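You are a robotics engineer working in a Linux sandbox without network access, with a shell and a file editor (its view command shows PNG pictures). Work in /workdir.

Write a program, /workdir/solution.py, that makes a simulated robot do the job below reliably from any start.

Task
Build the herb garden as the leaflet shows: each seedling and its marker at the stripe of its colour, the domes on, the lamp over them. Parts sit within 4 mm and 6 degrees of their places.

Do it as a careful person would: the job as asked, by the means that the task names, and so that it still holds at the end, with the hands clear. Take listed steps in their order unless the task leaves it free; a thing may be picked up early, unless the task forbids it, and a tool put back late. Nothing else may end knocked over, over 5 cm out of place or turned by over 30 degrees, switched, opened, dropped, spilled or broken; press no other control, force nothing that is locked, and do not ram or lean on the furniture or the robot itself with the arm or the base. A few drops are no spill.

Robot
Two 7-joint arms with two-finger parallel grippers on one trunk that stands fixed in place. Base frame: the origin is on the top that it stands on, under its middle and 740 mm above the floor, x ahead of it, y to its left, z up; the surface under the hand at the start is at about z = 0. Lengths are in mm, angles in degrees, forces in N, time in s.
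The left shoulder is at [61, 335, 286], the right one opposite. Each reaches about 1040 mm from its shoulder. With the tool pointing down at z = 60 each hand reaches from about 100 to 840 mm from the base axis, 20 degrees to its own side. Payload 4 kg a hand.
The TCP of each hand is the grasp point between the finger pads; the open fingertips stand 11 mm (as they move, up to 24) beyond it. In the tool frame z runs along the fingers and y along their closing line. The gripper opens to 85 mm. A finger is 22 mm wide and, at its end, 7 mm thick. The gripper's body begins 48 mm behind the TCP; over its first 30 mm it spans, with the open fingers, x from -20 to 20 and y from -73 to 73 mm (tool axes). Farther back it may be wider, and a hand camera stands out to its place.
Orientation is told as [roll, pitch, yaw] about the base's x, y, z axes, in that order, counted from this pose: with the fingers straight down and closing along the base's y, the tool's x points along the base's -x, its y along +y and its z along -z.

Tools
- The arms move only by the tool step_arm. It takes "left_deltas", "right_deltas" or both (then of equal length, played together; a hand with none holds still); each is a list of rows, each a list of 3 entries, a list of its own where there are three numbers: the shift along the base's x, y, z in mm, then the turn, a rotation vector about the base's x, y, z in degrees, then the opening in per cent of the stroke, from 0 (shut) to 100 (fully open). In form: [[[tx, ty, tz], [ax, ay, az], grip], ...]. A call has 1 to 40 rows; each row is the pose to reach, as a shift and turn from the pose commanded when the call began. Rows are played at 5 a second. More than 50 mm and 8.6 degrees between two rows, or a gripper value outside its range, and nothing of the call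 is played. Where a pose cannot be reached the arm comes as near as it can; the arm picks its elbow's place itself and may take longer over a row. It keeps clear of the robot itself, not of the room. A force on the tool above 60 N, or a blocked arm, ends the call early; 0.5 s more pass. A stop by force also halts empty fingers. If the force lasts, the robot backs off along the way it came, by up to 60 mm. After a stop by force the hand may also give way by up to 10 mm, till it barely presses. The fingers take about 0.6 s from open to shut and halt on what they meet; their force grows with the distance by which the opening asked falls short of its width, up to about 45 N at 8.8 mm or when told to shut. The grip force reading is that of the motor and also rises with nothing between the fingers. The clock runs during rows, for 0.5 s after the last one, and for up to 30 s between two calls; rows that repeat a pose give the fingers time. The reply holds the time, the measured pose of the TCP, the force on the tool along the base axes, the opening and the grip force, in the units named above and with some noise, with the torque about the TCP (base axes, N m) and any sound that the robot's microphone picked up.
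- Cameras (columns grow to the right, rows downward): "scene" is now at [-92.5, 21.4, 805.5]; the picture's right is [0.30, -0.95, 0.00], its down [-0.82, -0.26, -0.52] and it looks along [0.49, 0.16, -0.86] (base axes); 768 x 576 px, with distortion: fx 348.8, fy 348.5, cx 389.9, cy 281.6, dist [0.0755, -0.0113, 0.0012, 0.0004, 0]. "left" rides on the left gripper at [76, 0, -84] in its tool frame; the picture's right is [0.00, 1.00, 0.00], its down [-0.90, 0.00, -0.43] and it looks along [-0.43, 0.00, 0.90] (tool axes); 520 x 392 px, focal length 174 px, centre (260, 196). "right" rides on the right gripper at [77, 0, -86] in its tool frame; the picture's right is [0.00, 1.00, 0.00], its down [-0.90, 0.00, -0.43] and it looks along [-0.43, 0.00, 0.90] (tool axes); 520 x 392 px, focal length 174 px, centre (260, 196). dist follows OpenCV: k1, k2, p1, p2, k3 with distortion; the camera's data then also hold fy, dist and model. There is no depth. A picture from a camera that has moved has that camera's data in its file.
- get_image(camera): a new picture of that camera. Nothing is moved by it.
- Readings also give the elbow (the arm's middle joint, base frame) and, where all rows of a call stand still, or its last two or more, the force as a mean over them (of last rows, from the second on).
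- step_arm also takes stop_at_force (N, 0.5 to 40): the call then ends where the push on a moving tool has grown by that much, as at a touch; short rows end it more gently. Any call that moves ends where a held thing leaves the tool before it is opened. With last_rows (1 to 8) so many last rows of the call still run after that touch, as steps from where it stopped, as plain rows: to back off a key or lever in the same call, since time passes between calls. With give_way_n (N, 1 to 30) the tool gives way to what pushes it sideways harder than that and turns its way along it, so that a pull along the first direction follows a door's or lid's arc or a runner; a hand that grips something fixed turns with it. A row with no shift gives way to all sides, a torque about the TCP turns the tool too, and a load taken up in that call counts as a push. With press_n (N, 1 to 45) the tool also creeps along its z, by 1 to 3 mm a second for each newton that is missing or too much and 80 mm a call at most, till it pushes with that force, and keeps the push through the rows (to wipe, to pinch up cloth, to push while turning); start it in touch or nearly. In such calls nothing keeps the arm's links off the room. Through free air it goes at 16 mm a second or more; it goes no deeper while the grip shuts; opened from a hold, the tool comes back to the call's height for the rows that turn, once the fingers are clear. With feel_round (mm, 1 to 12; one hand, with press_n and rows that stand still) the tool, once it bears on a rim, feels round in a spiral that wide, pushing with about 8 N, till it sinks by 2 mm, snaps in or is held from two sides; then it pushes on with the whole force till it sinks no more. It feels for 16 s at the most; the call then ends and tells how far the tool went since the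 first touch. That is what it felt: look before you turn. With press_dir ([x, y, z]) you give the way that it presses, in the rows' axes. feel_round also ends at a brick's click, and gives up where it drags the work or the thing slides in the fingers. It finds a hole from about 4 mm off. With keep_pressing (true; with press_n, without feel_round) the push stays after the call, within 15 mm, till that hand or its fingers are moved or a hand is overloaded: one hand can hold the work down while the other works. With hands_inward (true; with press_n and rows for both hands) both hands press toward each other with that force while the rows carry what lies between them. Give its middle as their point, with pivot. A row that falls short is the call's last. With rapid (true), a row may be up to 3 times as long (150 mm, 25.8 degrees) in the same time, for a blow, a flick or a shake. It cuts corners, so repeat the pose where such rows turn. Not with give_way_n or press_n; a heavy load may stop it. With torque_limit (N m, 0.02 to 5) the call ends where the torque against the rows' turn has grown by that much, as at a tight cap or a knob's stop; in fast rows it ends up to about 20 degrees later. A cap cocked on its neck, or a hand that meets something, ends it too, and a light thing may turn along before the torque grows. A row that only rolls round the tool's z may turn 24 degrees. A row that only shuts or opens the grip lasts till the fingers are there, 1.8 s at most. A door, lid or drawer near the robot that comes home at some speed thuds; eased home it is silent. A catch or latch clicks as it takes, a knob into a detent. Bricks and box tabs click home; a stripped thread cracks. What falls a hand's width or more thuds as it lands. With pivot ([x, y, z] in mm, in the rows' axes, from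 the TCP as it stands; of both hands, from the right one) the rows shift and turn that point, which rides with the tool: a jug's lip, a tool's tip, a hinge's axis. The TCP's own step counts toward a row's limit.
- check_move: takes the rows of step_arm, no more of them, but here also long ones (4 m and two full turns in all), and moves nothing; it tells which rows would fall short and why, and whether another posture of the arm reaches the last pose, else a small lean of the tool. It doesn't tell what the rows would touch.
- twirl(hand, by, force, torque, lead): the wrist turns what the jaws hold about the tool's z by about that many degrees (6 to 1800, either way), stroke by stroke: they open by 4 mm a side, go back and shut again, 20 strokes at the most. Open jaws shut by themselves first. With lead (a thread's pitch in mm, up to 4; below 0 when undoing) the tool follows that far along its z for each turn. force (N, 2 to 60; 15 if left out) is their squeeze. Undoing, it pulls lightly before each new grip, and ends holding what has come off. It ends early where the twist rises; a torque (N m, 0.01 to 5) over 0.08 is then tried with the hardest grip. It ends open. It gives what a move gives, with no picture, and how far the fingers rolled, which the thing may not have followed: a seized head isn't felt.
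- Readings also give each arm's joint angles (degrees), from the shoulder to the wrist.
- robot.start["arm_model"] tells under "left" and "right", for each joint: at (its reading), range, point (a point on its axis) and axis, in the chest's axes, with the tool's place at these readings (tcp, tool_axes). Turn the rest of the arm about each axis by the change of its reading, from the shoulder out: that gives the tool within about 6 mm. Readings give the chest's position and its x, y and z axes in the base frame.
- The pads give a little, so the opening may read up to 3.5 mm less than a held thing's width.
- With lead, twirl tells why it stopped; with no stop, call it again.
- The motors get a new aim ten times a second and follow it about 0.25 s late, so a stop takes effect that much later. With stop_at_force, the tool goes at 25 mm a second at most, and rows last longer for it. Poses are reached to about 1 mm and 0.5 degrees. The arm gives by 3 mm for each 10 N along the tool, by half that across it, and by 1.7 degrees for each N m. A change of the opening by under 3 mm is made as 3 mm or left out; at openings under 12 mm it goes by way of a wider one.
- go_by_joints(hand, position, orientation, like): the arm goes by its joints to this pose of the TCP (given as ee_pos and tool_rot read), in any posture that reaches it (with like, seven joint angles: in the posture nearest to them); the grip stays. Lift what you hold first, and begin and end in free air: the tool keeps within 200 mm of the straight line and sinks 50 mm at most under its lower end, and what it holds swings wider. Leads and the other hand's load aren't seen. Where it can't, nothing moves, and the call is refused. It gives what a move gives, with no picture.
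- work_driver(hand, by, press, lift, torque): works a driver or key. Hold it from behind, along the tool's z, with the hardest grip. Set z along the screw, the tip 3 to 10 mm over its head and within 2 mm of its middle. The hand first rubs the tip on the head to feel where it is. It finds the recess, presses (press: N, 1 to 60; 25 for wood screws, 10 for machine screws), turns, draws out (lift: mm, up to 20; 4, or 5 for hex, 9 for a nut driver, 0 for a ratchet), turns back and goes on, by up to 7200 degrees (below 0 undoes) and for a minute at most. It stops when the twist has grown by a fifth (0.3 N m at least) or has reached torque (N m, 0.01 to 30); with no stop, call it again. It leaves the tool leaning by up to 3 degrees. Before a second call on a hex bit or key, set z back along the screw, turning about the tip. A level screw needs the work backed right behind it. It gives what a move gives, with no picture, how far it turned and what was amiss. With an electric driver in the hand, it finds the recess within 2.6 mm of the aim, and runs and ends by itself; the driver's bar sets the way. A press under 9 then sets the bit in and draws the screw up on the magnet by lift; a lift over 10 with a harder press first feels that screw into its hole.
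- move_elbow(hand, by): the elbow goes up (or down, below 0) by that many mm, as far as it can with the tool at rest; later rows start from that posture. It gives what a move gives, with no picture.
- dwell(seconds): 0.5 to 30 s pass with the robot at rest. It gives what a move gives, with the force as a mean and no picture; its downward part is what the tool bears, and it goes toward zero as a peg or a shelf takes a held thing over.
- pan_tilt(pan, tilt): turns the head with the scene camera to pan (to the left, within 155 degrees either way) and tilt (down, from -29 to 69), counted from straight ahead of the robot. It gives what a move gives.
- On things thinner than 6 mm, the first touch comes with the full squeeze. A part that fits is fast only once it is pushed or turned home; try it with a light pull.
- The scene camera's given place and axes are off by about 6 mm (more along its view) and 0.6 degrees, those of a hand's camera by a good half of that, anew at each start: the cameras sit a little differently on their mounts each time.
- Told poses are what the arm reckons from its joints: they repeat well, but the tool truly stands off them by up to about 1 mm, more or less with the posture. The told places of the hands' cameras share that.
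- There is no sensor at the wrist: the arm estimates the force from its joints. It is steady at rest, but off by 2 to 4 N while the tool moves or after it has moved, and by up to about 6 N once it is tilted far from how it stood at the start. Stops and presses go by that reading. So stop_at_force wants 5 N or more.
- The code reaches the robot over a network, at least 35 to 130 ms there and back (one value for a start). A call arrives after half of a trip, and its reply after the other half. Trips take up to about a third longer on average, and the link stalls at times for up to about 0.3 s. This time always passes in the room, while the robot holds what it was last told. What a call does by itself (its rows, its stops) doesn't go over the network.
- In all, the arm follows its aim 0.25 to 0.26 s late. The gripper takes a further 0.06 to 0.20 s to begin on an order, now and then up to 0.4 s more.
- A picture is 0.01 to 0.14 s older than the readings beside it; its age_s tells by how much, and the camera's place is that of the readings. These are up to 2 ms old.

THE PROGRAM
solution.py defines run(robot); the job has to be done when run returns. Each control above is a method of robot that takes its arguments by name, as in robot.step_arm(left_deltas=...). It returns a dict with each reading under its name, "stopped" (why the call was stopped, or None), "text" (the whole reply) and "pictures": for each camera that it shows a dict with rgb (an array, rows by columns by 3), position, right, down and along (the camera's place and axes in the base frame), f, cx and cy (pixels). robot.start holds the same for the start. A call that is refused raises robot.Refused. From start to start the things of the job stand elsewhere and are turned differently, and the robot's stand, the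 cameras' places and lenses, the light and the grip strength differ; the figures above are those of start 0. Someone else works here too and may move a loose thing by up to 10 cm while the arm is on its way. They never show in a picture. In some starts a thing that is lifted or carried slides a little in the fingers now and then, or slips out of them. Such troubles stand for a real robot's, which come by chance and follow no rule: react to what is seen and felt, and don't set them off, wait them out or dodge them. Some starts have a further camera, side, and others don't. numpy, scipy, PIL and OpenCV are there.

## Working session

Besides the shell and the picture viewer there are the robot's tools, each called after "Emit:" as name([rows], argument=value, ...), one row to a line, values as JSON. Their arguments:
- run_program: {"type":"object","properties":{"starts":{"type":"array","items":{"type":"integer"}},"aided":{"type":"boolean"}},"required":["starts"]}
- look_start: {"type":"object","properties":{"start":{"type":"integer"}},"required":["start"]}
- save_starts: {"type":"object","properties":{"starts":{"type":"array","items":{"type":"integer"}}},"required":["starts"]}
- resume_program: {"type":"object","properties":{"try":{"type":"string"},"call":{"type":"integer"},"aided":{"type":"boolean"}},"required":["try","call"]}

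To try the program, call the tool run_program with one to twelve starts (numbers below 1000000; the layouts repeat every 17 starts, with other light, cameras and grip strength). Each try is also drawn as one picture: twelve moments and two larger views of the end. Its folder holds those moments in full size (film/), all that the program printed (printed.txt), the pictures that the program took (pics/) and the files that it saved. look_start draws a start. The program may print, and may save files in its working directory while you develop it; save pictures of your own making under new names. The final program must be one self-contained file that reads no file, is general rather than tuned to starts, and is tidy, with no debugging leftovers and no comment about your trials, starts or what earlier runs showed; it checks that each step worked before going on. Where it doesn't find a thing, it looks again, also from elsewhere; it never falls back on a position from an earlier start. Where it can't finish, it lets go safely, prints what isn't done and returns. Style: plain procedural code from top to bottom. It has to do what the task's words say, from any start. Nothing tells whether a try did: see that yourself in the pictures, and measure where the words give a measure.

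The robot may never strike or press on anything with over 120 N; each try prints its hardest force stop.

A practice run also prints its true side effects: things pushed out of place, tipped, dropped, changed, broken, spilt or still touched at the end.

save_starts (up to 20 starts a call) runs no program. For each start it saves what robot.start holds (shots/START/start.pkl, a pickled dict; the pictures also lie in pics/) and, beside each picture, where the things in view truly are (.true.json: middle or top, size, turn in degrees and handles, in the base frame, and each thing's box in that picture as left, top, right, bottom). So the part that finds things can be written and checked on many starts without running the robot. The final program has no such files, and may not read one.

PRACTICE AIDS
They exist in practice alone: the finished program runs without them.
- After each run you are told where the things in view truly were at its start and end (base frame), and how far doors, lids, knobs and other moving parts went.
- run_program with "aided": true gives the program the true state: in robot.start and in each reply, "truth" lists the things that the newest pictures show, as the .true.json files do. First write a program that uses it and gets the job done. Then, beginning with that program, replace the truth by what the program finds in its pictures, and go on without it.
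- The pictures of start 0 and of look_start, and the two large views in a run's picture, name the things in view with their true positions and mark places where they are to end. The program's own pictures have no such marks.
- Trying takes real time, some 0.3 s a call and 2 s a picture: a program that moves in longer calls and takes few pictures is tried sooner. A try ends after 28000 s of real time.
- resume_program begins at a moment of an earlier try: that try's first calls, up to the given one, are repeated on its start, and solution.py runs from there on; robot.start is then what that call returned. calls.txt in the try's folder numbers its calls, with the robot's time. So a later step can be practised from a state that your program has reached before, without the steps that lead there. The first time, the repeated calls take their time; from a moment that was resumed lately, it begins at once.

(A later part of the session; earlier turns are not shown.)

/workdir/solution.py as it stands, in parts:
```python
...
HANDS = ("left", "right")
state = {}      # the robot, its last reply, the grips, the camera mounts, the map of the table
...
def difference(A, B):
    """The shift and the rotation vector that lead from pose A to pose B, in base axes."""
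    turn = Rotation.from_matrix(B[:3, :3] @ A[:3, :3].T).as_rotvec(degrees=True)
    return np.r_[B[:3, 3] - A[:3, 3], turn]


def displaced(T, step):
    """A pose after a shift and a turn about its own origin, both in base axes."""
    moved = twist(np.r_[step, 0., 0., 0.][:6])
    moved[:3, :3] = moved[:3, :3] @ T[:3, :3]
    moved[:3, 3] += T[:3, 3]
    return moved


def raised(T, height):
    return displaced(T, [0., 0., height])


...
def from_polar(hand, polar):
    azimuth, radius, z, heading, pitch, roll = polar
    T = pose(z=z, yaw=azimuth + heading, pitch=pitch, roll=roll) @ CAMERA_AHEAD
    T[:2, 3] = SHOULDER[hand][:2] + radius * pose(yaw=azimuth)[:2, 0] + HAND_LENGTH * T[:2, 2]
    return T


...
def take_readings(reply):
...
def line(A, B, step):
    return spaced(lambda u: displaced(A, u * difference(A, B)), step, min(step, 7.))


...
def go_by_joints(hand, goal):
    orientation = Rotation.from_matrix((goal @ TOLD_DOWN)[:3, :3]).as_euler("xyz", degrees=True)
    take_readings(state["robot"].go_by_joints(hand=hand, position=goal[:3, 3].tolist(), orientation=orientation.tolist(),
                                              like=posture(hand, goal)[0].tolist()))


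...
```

View /workdir/runs/009_start4/film.png

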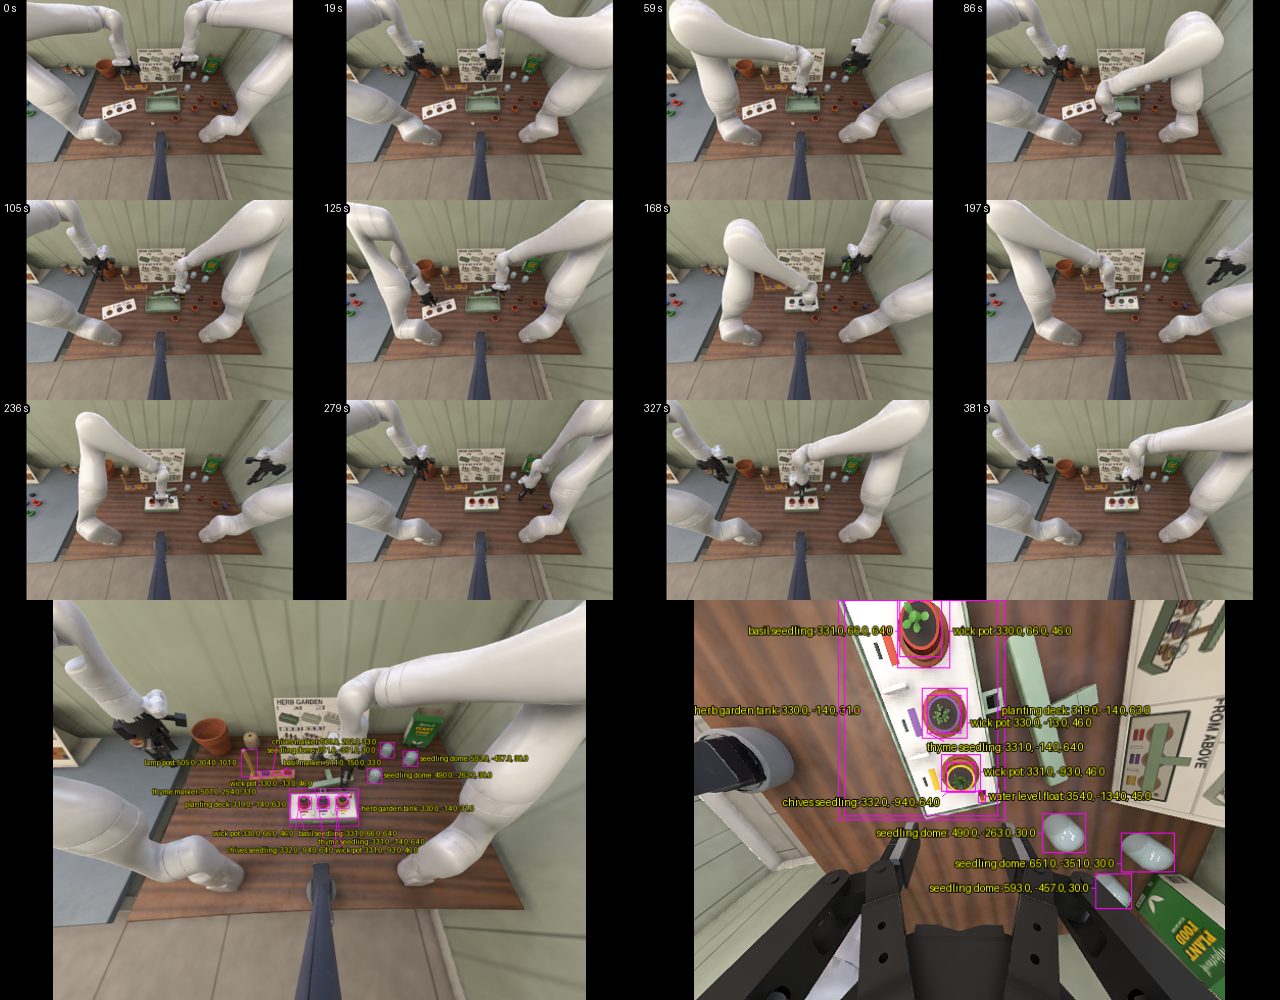

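```bash
cd /workdir; cat src/[abcd]_*.py > solution.py; cat >> solution.py <<'E'
import pickle
def run(robot):
    state.update(robot=robot, tool={}, grip={h:100. for h in HANDS}); take_readings(robot.start)
    go_by_joints('right',from_polar('right',[0,330,330,0,0,0]))
    h='left'; G=from_polar(h,[-50,420,200,30,0,0]); go_by_joints(h,G); C=[G]; log=[]
    def go(poses,tag,**k):
        rows=[[difference(C[0],T)[:3].tolist(),difference(C[0],T)[3:].tolist(),100] for T in poses]
        take_readings(robot.step_arm(left_deltas=rows,**k)); d=difference(C[0],poses[-1]); C[0]=poses[-1]
        e=difference(C[0],state['tool'][h]); log.append((tag,d,e)); print(tag,d.round(2).tolist(),e.round(1).tolist(),state['reply']['left_wrist_force'],state['reply']['stopped'])
    rng=np.random.default_rng(0)
    for i in range(6): go([displaced(C[0],[0.3,0,0])],'x+')
    for i in range(6): go([displaced(C[0],[-0.3,0,0])],'x-')
    for i in range(6): go([displaced(C[0],[0,0,0,0,0,0.15])],'rz')
    for i in range(8): go([displaced(G,np.r_[rng.normal(size=2)*2,0])],'rand')
    for i in range(8):
        T=displaced(G,np.r_[rng.normal(size=2)*2,0]); go(line(C[0],T,0.5),'slow')
    for i in range(8):
        T=displaced(G,np.r_[rng.normal(size=2)*2,0]); go([raised(T,6),raised(T,4),raised(T,2),T],'desc')
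    for i in range(8):
        T=displaced(G,np.r_[rng.normal(size=2)*2,0]); go([raised(T,4),T],'hop')
    for i in range(8):
        T=displaced(G,np.r_[rng.normal(size=2)*2,0]); go([displaced(T,[a,b,c]) for a,b,c in((2,0,2),(0,2,-1),(-1.5,0,1),(0,-1.2,-1),(.8,0,.6),(0,.6,0),(-.4,0,0))]+[T],'dith')
    for i in range(8):
        T=displaced(G,np.r_[rng.normal(size=2)*2,0]); go([displaced(T,[0,0,0,0,0,3]),T],'twist')
    go([raised(G,10)],'up')
    for i in range(10): go([raised(C[0],-2)],'down',stop_at_force=10)
    pickle.dump(log,open('log.pkl','wb'))
E
```

```text
(no output)
```

Emit:
run_program(starts=[4], aided=true)

```text
start 4: the program ran to its end; ended at 104 s after 79 calls; force stops 0; side effects: none; picture: runs/010_start4/film.png
truly, at the start (base frame, mm): herb garden tank middle [327.0, -23.0, 31.0], turned -90.0 degrees; water level float middle [160.0, 59.0, 37.0], turned -168.0 degrees; planting deck middle [302.0, 349.0, 11.0], turned 108.0 degrees; wick pot middle [183.0, -118.0, 26.0], turned -97.0 degrees; basil seedling middle [371.0, -363.0, 40.0], turned 142.0 degrees; basil marker middle [511.0, 150.0, 33.0], turned -88.0 degrees; seedling dome middle [490.0, -263.0, 30.0], turned -100.0 degrees; wick pot middle [270.0, -287.0, 26.0], turned -116.0 degrees; thyme seedling middle [287.0, -550.0, 40.0], turned 92.0 degrees; thyme marker middle [507.0, 254.0, 33.0], turned -88.0 degrees; seedling dome middle [651.0, -351.0, 30.0], turned 3.0 degrees; wick pot middle [306.0, -461.0, 26.0], turned 48.0 degrees; chives seedling middle [388.0, -211.0, 40.0], turned 180.0 degrees; chives marker middle [509.0, 202.0, 33.0], turned -88.0 degrees; seedling dome middle [593.0, -457.0, 30.0], turned -10.0 degrees; lamp post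 middle [505.0, 304.0, 101.0], turned -88.0 degrees
truly, at the end (base frame, mm): herb garden tank middle [327.0, -23.0, 31.0], turned -90.0 degrees; water level float middle [160.0, 59.0, 37.0], turned -168.0 degrees; planting deck middle [302.0, 349.0, 11.0], turned 108.0 degrees; wick pot middle [183.0, -118.0, 26.0], turned -97.0 degrees; basil seedling middle [371.0, -363.0, 40.0], turned 142.0 degrees; basil marker middle [511.0, 150.0, 33.0], turned -88.0 degrees; seedling dome middle [490.0, -263.0, 30.0], turned -100.0 degrees; wick pot middle [270.0, -287.0, 26.0], turned -116.0 degrees; thyme seedling middle [287.0, -550.0, 40.0], turned 92.0 degrees; thyme marker middle [507.0, 254.0, 33.0], turned -88.0 degrees; seedling dome middle [651.0, -351.0, 30.0], turned 3.0 degrees; wick pot middle [306.0, -461.0, 26.0], turned 48.0 degrees; chives seedling middle [388.0, -211.0, 40.0], turned 180.0 degrees; chives marker middle [509.0, 202.0, 33.0], turned -88.0 degrees; seedling dome middle [593.0, -457.0, 30.0], turned -10.0 degrees; lamp post middle [505.0, 304.0, 101.0], turned -88.0 degrees
0.4, 0.1, 0.5, 0.0, 0.0, 0.2] [0.9, -0.5, -0.2] None
dith [2.51, 3.16, 0.0, 0.0, 0.0, 0.0] [-0.0, -0.0, -0.3, 0.0, 0.0, 0.2] [0.2, -0.3, -0.6] None
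dith [-1.9, -7.05, 0.0, 0.0, 0.0, 0.0] [-0.3, 0.3, -0.4, 0.0, 0.0, 0.2] [-0.1, 0.0, -1.1] None
dith [-1.16, 5.77, 0.0, 0.0, 0.0, 0.0] [-0.2, -0.6, 0.0, 0.0, 0.0, 0.2] [0.2, -0.6, -0.8] None
dith [1.9, -2.6, 0.0, 0.0, 0.0, 0.0] [-0.1, 0.5, 0.3, 0.0, 0.0, 0.2] [-0.1, -0.5, -0.7] None
dith [1.64, -1.41, 0.0, 0.0, 0.0, 0.0] [-0.1, 0.3, -0.2, 0.0, 0.0, 0.2] [-0.2, 0.6, -0.2] None
dith [-4.97, 4.51, 0.0, 0.0, 0.0, 0.0] [-0.6, -0.0, -0.1, 0.0, 0.0, 0.2] [0.4, 0.3, 0.3] None
dith [1.42, 2.13, 0.0, 0.0, 0.0, 0.0] [-0.2, -0.2, 0.3, 0.0, 0.0, 0.2] [-0.1, -0.6, -1.2] None
twist [0.28, -5.27, 0.0, 0.0, 0.0, 0.0] [-0.0, -0.3, -0.4, 0.1, 0.1, 0.2] [0.4, -0.5, -0.2] None
twist [-1.13, -0.92, 0.0, 0.0, 0.0, 0.0] [0.1, 0.1, -0.2, 0.0, 0.1, 0.1] [-0.5, 0.1, -0.6] None
twist [-1.8, 3.44, 0.0, 0.0, 0.0, 0.0] [-0.1, -0.2, 0.0, 0.0, 0.0, 0.2] [0.3, -0.7, -0.2] None
twist [3.72, 1.33, 0.0, 0.0, 0.0, 0.0] [-0.0, -0.3, -0.1, 0.0, 0.1, 0.2] [-0.5, -1.2, -0.6] None
twist [-2.67, 0.79, 0.0, 0.0, 0.0, 0.0] [0.1, -0.2, 0.0, 0.0, 0.1, -0.0] [0.2, -1.6, -0.6] None
twist [0.93, -0.23, 0.0, 0.0, 0.0, 0.0] [0.2, -0.0, 0.1, 0.0, 0.1, -0.0] [0.1, -0.9, -0.8] None
twist [-0.29, -4.62, 0.0, 0.0, 0.0, 0.0] [-0.4, 0.3, -0.5, 0.1, 0.2, 0.1] [0.7, -0.6, 0.4] None
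twist [1.37, 3.53, 0.0, 0.0, 0.0, 0.0] [0.6, -0.7, -0.1, 0.0, 0.1, 0.1] [0.6, -1.4, -0.6] None
up [-0.5, -2.06, 10.0, 0.0, 0.0, 0.0] [0.1, -0.3, 0.2, -0.1, 0.0, -0.0] [-0.1, -0.7, -1.0] None
down [0.0, 0.0, -2.0, 0.0, 0.0, 0.0] [0.3, 0.0, -0.2, 0.0, 0.1, 0.1] [0.1, -0.3, -0.9] None
down [0.0, 0.0, -2.0, 0.0, 0.0, 0.0] [0.0, 0.0, -0.4, 0.0, 0.1, 0.1] [-0.4, 0.2, -1.5] None
down [0.0, 0.0, -2.0, 0.0, 0.0, 0.0] [-0.1, 0.1, -0.3, 0.0, 0.1, 0.1] [0.2, 0.3, -1.4] None
down [0.0, 0.0, -2.0, 0.0, 0.0, 0.0] [0.2, 0.0, 0.3, 0.0, 0.1, 0.1] [-0.1, 0.0, -1.3] None
down [0.0, 0.0, -2.0, 0.0, 0.0, 0.0] [0.1, -0.3, 0.1, 0.0, 0.1, 0.1] [0.2, 0.0, -1.1] None
down [0.0, 0.0, -2.0, 0.0, 0.0, 0.0] [-0.1, -0.3, -0.3, 0.0, 0.1, 0.1] [0.3, -0.6, -1.4] None
down [0.0, 0.0, -2.0, 0.0, 0.0, 0.0] [0.0, -0.1, -0.3, 0.0, 0.1, 0.1] [0.2, -0.5, -1.4] None
down [0.0, 0.0, -2.0, 0.0, 0.0, 0.0] [0.2, -0.1, -0.3, 0.0, 0.1, 0.1] [0.6, -0.6, -1.4] None
down [0.0, 0.0, -2.0, 0.0, 0.0, 0.0] [0.3, -0.4, 0.1, 0.0, 0.0, 0.1] [0.9, -1.0, -1.2] None
down [0.0, 0.0, -2.0, 0.0, 0.0, 0.0] [0.0, 0.0, 0.3, 0.0, 0.1, 0.1] [0.2, -0.9, -0.9] None
```

```bash
cd /workdir && ls && wc -l src/*.py && cat build.py && cat tmp/hook.py && cat src/a_frames.py src/b_models.py
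```

```text
build.py
geo.py
kin.py
m1.py
m2.py
m3.py
m4.py
meas.py
mont.py
pics
rect.py
runs
shots
solution.py
src
start0
tmp
xlib.py
   83 src/a_frames.py
  210 src/b_models.py
  490 src/c_vision.py
  214 src/d_motion.py
  101 src/e_survey.py
  333 src/f_job.py
 1431 total
import sys,glob,base64,zlib,pickle
src=''.join(open(f).read() for f in sorted(glob.glob('/workdir/src/*.py')))
if sys.argv[1:2]!=['final']:
    src+=open('/workdir/tmp/hook.py').read()
    if sys.argv[1:]:
        raw=open(sys.argv[1],'rb').read(); print('resume at call',pickle.loads(raw)['calls'])
        src+='RESUME = pickle.loads(zlib.decompress(base64.b64decode(%r)))\n'%base64.b64encode(zlib.compress(raw)).decode()
    else: src+='RESUME = None\n'
compile(src,'solution.py','exec'); open('/workdir/solution.py','w').write(src); print(len(src.splitlines()),'lines')


# ======== development hook
import pickle, time, base64, zlib, traceback
LOG = dict(calls=0, t0=time.time(), pics=0, truth=None)
def snap_state():
    return dict(state={k: (np.packbits(v) if k in ('free', 'bare') else v) for k, v in state.items() if k not in ('robot', 'clutter', 'reply')},
                reply={k: v for k, v in state['reply'].items() if k not in ('pictures', 'truth')},
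                parts={n: {k: v for k, v in p.items() if k not in ('sightings', 'model')} for n, p in parts.items()})
def load_state(d):
    state.update({k: (np.unpackbits(v)[:len(GRID)].astype(bool) if k in ('free', 'bare') else v) for k, v in d['state'].items()}, clutter=None, reply=d['reply'])
    parts.clear()
    for n, p in d['parts'].items(): parts[n] = dict(p, model=MODELS[n.rstrip(' 123')])
class Spy:
    def __init__(s, robot): s.r = robot; s.start = robot.start; s.Refused = robot.Refused
    def __getattr__(s, m):
        def f(**k):
            r = getattr(s.r, m)(**k); LOG['calls'] += 1
            if m == 'get_image':
                LOG['pic'] = r['pictures'][k['camera']]; LOG['truth'] = r.get('truth')
                pickle.dump(dict(snap_state(), hand=k['camera'], pic=LOG['pic'], truth=LOG['truth']), open(f"v_{LOG['calls']:04d}.pkl", 'wb'))
                print(f"  #{LOG['calls']} picture {k['camera']}")
            elif m != 'check_move':
                h = k.get('hand') or ('left' if 'left_deltas' in k else 'right')
                print(f"  #{LOG['calls']} {m[:4]} {h[0]} t{r['t']:.0f} n{len(k.get(h + '_deltas', []))} {r[h + '_ee_pos']} {r[h + '_tool_rot']} F{r[h + '_wrist_force']} w{r[h + '_grip_width']} q{np.round(r[h + '_joint angles']).astype(int).tolist()} {r['stopped'] or ''}")
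            return r
        return f
def logged(fn, show):
    def g(*a, **k):
        t = time.time(); r = fn(*a, **k); show(r, time.time() - t, *a, **k); return r
    return g
def _rec(r, dt, view, name, spread, frame=None):
    d = difference(parts[name]['pose'], r['pose'])
    print(f"    rec {name} sp{spread[0]} m{r['merit']:.2f} s{r['support']:.2f} n{r['count']:.0f} d{d.round(1).tolist()}")
recognise = logged(recognise, _rec)
choose_grasp = logged(choose_grasp, lambda r, dt, name, start, seat: print(f"    grasp {name} " + (f"{r[0]} {to_polar(r[0], start @ r[1]).round().tolist()} at {r[1][:3, 3].round().tolist()}" if r else "NONE") + f" {dt:.1f}s"))
calibrate = logged(calibrate, lambda r, dt, v: print('    mounts', [difference(np.eye(4), state['mount'][h]).round(2).tolist() for h in HANDS], {n: (p['pose'][:2, 3].round(1).tolist(), round(float(bearing(p['pose'][:, 0])), 1), len(p.get('sightings', []))) for n, p in parts.items()}))
_install, _run, _survey = install, run, survey
def install(name, host, seat):
    if RESUME and name in RESUME['done']: return True
    print(f"== {name} call {LOG['calls']} t {state['reply']['t']:.0f} wall {time.time() - LOG['t0']:.0f}")
    pickle.dump(dict(snap_state(), done=list(LOG['done']), herbs=LOG['herbs'], calls=LOG['calls']), open(f"s_{name.replace(' ', '_')}.pkl", 'wb'))
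    ok = _install(name, host, seat); LOG['done'].append(name)
    return ok
def survey():
    if RESUME:
        reply = state['reply']; load_state(RESUME); take_readings(reply); LOG['done'] = list(RESUME['done']); LOG['herbs'] = RESUME['herbs']; LOG['calls'] = RESUME['calls']
    else:
        LOG['done'] = []; LOG['herbs'] = _survey()
    return LOG['herbs']
def begin(robot, _begin=begin):
    if RESUME:
        state.update(robot=robot, reply=robot.start); return
    _begin(robot)
def run(robot):
    try: _run(Spy(robot))
    except Exception: print(traceback.format_exc())
    print(f"== end t {state['reply']['t']:.0f} wall {time.time() - LOG['t0']:.0f}")
"""Build the herb garden in the order of its leaflet.

The hands' cameras survey the table and calibrate themselves on what they see.
Each part is then looked at, picked up, measured in the fingers, set into its
place under a force guard and checked in a further picture.
Lengths are in mm, angles in degrees, forces in N; poses are 4 x 4 matrices.
"""
import itertools

import cv2
import numpy as np
from scipy import ndimage
from scipy.spatial import ConvexHull
from scipy.spatial.transform import Rotation

HANDS = ("left", "right")
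state = {}      # the robot, its last reply, the grips, the camera mounts, the map of the table
parts = {}      # name -> {"model", "pose", "on": the part or hand that carries it}


# ---------------------------------------------------------------- poses

def pose(x=0., y=0., z=0., yaw=0., pitch=0., roll=0.):
    T = np.eye(4)
    T[:3, :3] = Rotation.from_euler("xyz", [roll, pitch, yaw], degrees=True).as_matrix()
    T[:3, 3] = x, y, z
    return T


def twist(step):
    """The pose of a shift and a rotation vector."""
    T = np.eye(4)
    T[:3, :3] = Rotation.from_rotvec(step[3:], degrees=True).as_matrix()
    T[:3, 3] = step[:3]
    return T


def difference(A, B):
    """The shift and the rotation vector that lead from pose A to pose B, in base axes."""
    turn = Rotation.from_matrix(B[:3, :3] @ A[:3, :3].T).as_rotvec(degrees=True)
    return np.r_[B[:3, 3] - A[:3, 3], turn]


def displaced(T, step):
    """A pose after a shift and a turn about its own origin, both in base axes."""
    moved = twist(np.r_[step, 0., 0., 0.][:6])
    moved[:3, :3] = moved[:3, :3] @ T[:3, :3]
    moved[:3, 3] += T[:3, 3]
    return moved


def raised(T, height):
    return displaced(T, [0., 0., height])


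def inverse(T):
    return np.linalg.inv(T)


def apply(T, points):
    return np.asarray(points, float) @ T[:3, :3].T + T[:3, 3]


def norm(vectors):
    return np.linalg.norm(vectors, axis=-1)


def unit(vectors):
    return vectors / np.maximum(norm(vectors), 1e-9)[..., None]


def bearing(vector):
    return np.degrees(np.arctan2(vector[1], vector[0]))


def wrap(angle):
    return (angle + 180.) % 360. - 180.


def tilt(T):
    return np.degrees(np.arccos(np.clip(T[2, 2], -1., 1.)))


# ---------------------------------------------------------------- shapes
# A model is a list of convex pieces. A row of a piece's "edges" holds a point, the edge's
# direction, the normals of the two faces that meet there and the radius of its rounding.

def edge_rows(points, along, normal_a, normal_b, rounding=0.):
    columns = [np.broadcast_to(v, np.shape(points)) for v in (points, along, normal_a, normal_b)]
    return np.hstack(columns + [np.full((len(points), 1), rounding)])


def stations(a, b):
    """Points spread between a and b, clear of both ends."""
    count = int(np.ceil(norm(b - a) ** 0.7 * 0.7))
    return a + np.outer((np.arange(count) + 0.75) / (count + 0.5), b - a)


def spokes(count):
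    angles = np.arange(count) * 2 * np.pi / count
    return np.c_[np.cos(angles), np.sin(angles), np.zeros(count)]


def convex(corners, colour, edges, **more):
    planes = np.unique(ConvexHull(corners).equations.round(4), axis=0)
    middle = (corners.min(0) + corners.max(0)) / 2
    return dict(corners=corners, planes=planes, middle=middle, radius=norm(corners - middle).max(),
                colour=colour, edges=np.vstack(edges), **more)


def box(x, y, z, colour=None, rounding=0.):
    low, high = np.sort(np.array([x, y, z], float)).T
    middle, half, axes = (low + high) / 2, (high - low) / 2 - rounding, np.eye(3)
    edges = []
    for axis, sign_a, sign_b in itertools.product(range(3), (-1, 1), (-1, 1)):
        a, b = sign_a * axes[axis - 1], sign_b * axes[axis - 2]
        centre, arm = middle + (a + b) * half, axes[axis] * half
        edges.append(edge_rows(stations(centre - arm, centre + arm), axes[axis], a, b, rounding))
    return convex(np.array(list(itertools.product(x, y, z)), float), colour, edges)


def lathe(profile, colour=None, at=(0., 0.), rounding=0.):
    """A round piece from its (radius, height) profile, bottom first."""
    profile, foot, up = np.array(profile, float), np.r_[at, 0.], np.array([0., 0., 1.])
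    slopes = unit(np.diff(profile, axis=0))
    normals = np.vstack([[0., -1.], slopes[:, ::-1] * [1, -1], [0., 1.]])
    out, edges = spokes(int(profile[:, 0].max() * 1.2) + 12), []
    for (radius, z), below, above in zip(profile, normals, normals[1:]):
        edges.append(edge_rows(foot + radius * out + z * up, np.cross(up, out),
                               below[0] * out + below[1] * up, above[0] * out + above[1] * up, rounding))
    corners = np.vstack([foot + radius * spokes(14) + z * up for radius, z in profile])
    return convex(corners, colour, edges, profile=profile, foot=foot)


def mark(corners, colour=None):
    """An outline on a level face that looks up: a hole, a slot or a stripe."""
    corners, up = np.array(corners, float), [0., 0., 1.]
    sides = zip(corners, np.roll(corners, -1, axis=0))
    if len(corners) > 4:
        edges = [edge_rows(corners, unit(np.roll(corners, -1, axis=0) - np.roll(corners, 1, axis=0)), up, up)]
    else:
        edges = [edge_rows(stations(a, b), unit(b - a), up, up) for a, b in sides]
    return dict(corners=corners, middle=corners.mean(0), colour=colour, edges=np.vstack(edges))


def round_mark(x, y, z, radius, colour=None):
    return mark(np.array([x, y, z]) + radius * spokes(int(radius * 1.2) + 12), colour)


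def square_mark(x, y, z, length, width):
    return mark([(x + i * length / 2, y + j * width / 2, z) for i, j in ((-1, -1), (1, -1), (1, 1), (-1, 1))])


def solids(model):
    return [piece for piece in model if "planes" in piece]


# ---------------------------------------------------------------- the kit
# Each part's origin lies in the middle of its underside; the tank's socket is on its +y side.

HERBS = {"basil": "red", "thyme": "purple", "chives": "yellow"}
STATIONS = (-80., 0., 80.)              # x of the deck's holes, stripes and slots
HOLE_Y, STRIPE_Y, SLOT_Y = 12., -27.6, -42.
RING, SOCKET_Y, LAMP_ARM = (118., 36.), 74.3, 62.
RACK_SLOTS, RACK_POST = (-52., 0., 52.), -102.


def seedling_model(colour):
    return [lathe([(19, 33), (19, 58)], colour), lathe([(14.6, 0), (19, 33)]),
            round_mark(0, 0, 58, 16.1, "other"), dict(lathe([(7, 58), (15, 72), (13, 81)]), edges=None)]


def marker_model(colour):
    return [box((-17, 17), (-2, 2), (24.5, 50), colour), box((-17, 17), (-5, 5), (22, 24.5), colour),
            box((-6.5, 6.5), (-1.5, 1.5), (0, 22), colour)]


def post_model(x=0., z=0.):
    return [box((x - 7, x + 7), (-7, 7), (z, z + 190), "wood", 1.)]


def rack_model():
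    return [box((-127, 83), (-25, 25), (0, 30), "wood")]


MODELS = {
    "tank": [box((-140, 140), (side * 58.3, side * 62.3), (0, 62), "green", 1.8) for side in (-1, 1)]
    + [box((side * 136, side * 140), (-62.3, 62.3), (0, 62), "green", 1.8) for side in (-1, 1)]
    + [dict(box((-138, 138), (-60, 60), (0, 4), "green"), edges=None),
       box((-12.4, 12.4), (SOCKET_Y - 12.4, SOCKET_Y + 12.4), (0, 56.5), "green"),
       square_mark(0, SOCKET_Y, 56.5, 15, 15),
       lathe([(16, 4), (16, 25)], "green", RING), round_mark(*RING, 25, 13.6)],
    "deck": [box((-135, 135), (-57.5, 57.5), (0, 6), "white"), round_mark(*RING, 6, 5.6)]
    + [box((x - 3, x + 3), (-51, -21), (6, 22), "white", 1.) for x in (-40, 40)]
    + [round_mark(x, HOLE_Y, 6, 24, "other") for x in STATIONS]
    + [square_mark(x, STRIPE_Y, 6, 34, 10) for x in STATIONS]
    + [square_mark(x, SLOT_Y, 6, 15.2, 4.3) for x in STATIONS],
    "float": [lathe([(12.5, 0), (12.5, 16)], "white"), lathe([(3.5, 16), (3.5, 74)], "orange")],
    "pot": [lathe([(18.7, 0), (23.5, 38)], "clay"), lathe([(28, 38), (28, 41)], "clay"),
            lathe([(23.5, 41), (23.5, 52)], "clay"), round_mark(0, 0, 52, 20)],
    "dome": [lathe([(28.3, 0), (28.3, 44), (26, 51), (22.6, 55), (17, 59)], "clear", rounding=0.01)],
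    "lamp": [box((-110, 110), (-16, 16), (0, 25), "green", 3.5),
             box((-12.4, 12.4), (14, LAMP_ARM - 12.4), (13, 25), "green"),
             box((-12.4, 12.4), (LAMP_ARM - 12.4, LAMP_ARM + 12.4), (0, 25), "green")],
    "post": post_model(),
    "rack": rack_model(),
    "full rack": rack_model() + post_model(RACK_POST, 6.)
    + [box((x - 17, x + 17), (-2, 2), (32.5, 58)) for x in RACK_SLOTS],
    "robot": [lathe([(54, 0), (54, 58)]), box((-55, 48), (-32, 32), (58, 115)), lathe([(18, 115), (18, 900)]),
              lathe([(48, 0), (48, 330)], at=(60, 330)), lathe([(48, 0), (48, 330)], at=(60, -330))],
}
MODELS.update({herb + " seedling": seedling_model(colour) for herb, colour in HERBS.items()})
MODELS.update({herb + " marker": marker_model(colour) for herb, colour in HERBS.items()})


# ---------------------------------------------------------------- the robot's build

SHOULDER = {"left": np.array([60., 330., 286.]), "right": np.array([60., -330., 286.])}
SIDE = {"left": 1, "right": -1}
JOINT_SIGNS = {"left": np.array([-1, 1, 1, 1, 1, 1, 1]), "right": np.array([1, 1, -1, 1, -1, 1, -1])}
UPPER_ARM, FOREARM, HAND_LENGTH = 421., 314.5, 309.5
TOLD_DOWN = np.diag([-1., 1., -1., 1.])     # the tool's axes where its orientation reads zero
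CAMERA_AHEAD = np.diag([1., -1., -1., 1.])  # fingers down, the camera on the +x side
STROKE = 85.


def fingertip(width):
    """How far the fingertips stand beyond the TCP at this opening."""
    return np.sqrt(57.15 ** 2 - (width / 2 - 5.5) ** 2) - 32.8


def finger_spans(width):
    """The x, y and z spans in the tool frame of both pads and of the links behind them."""
    tip, gap = fingertip(width), width / 2
    pad = [((-11, 11), (gap, gap + 7.5), (tip - 38, tip)), ((-11, 11), (gap + 7, gap + 14), (tip - 45, tip - 7))]
    links = [((-20, 20), (gap + 2, gap + 26), (-48, tip - 42)), ((-20, 20), (0, 58 + width * 0.18), (-95, -48))]
    return [[(x, (side * y[0], side * y[1]), z) for x, y, z in spans for side in (-1, 1)] for spans in (pad, links)]


HAND_BODY = [((-40, 40), (-38, 38), (-140, -75)), ((-62, -30), (-20, 20), (-140, -87)),
             ((52, 105), (-28, 28), (-140, -82)), ((-46, 85), (-48, 48), (-190, -140))]


def skin(spans, spacing):
    """Points on the faces of boxes."""
    points = []
    for span in spans:
        axes = [np.linspace(a, b, int(np.ceil(abs(b - a) / spacing)) + 1) for a, b in span]
        grid = np.stack(np.meshgrid(*axes, indexing="ij"), -1)
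        shell = np.ones(grid.shape[:3], bool)
        shell[1:-1, 1:-1, 1:-1] = False
        points.append(grid[shell])
    return np.vstack(points)


def posture(hand, T):
    """The joint angles with the elbow up, and the elbow's and the wrist's place."""
    wrist = T[:3, 3] - HAND_LENGTH * T[:3, 2]
    arm = wrist - SHOULDER[hand]
    span, azimuth = norm(arm), bearing(arm)
    fold = np.clip((span ** 2 - UPPER_ARM ** 2 - FOREARM ** 2) / (2 * UPPER_ARM * FOREARM), -1., 1.)
    bend = np.arccos(fold)
    lift = np.arccos(arm[2] / span) - np.arctan2(FOREARM * np.sin(bend), UPPER_ARM + FOREARM * fold)
    elbow = SHOULDER[hand] + UPPER_ARM * np.r_[unit(arm[:2]) * np.sin(lift), np.cos(lift)]
    local = pose(yaw=azimuth, pitch=np.degrees(lift + bend))[:3, :3].T @ T[:3, :3]
    roll, nod = bearing(local[:, 2]), np.degrees(np.arccos(np.clip(local[2, 2], -1., 1.)))
    spin = bearing(-pose(yaw=roll, pitch=nod)[:3, :3].T @ local[:, 0])
    angles = np.array([azimuth, np.degrees(lift), 0., np.degrees(bend), roll, nod, spin])
    return angles * JOINT_SIGNS[hand], elbow, wrist


def strain(hand, T):
    """A cost for nearing the joints' limits and the wrist's straight pose; over 100 is out of reach."""
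    q = posture(hand, T)[0]
    margins = np.array([150 - abs(q[0]), 143.5 - q[3], (q[3] - 18) * 0.5, 80 - abs(q[4]), q[5] - 8, 114 - q[5],
                        (165 - abs(q[6])) * 0.5])
    return float(np.sum(np.clip(1 - margins / 15, 0, None) ** 2 * 12 + (margins < 0) * 100))


def to_polar(hand, T):
    """The wrist's azimuth and radius round the shoulder, the TCP's height, the tool's heading and leans."""
    arm = T[:3, 3] - HAND_LENGTH * T[:3, 2] - SHOULDER[hand]
    roll, pitch, yaw = Rotation.from_matrix((T @ CAMERA_AHEAD)[:3, :3]).as_euler("xyz", degrees=True)
    return np.array([bearing(arm), norm(arm[:2]), T[2, 3], wrap(yaw - bearing(arm)), pitch, roll])


def from_polar(hand, polar):
    azimuth, radius, z, heading, pitch, roll = polar
    T = pose(z=z, yaw=azimuth + heading, pitch=pitch, roll=roll) @ CAMERA_AHEAD
    T[:2, 3] = SHOULDER[hand][:2] + radius * pose(yaw=azimuth)[:2, 0] + HAND_LENGTH * T[:2, 2]
    return T
```

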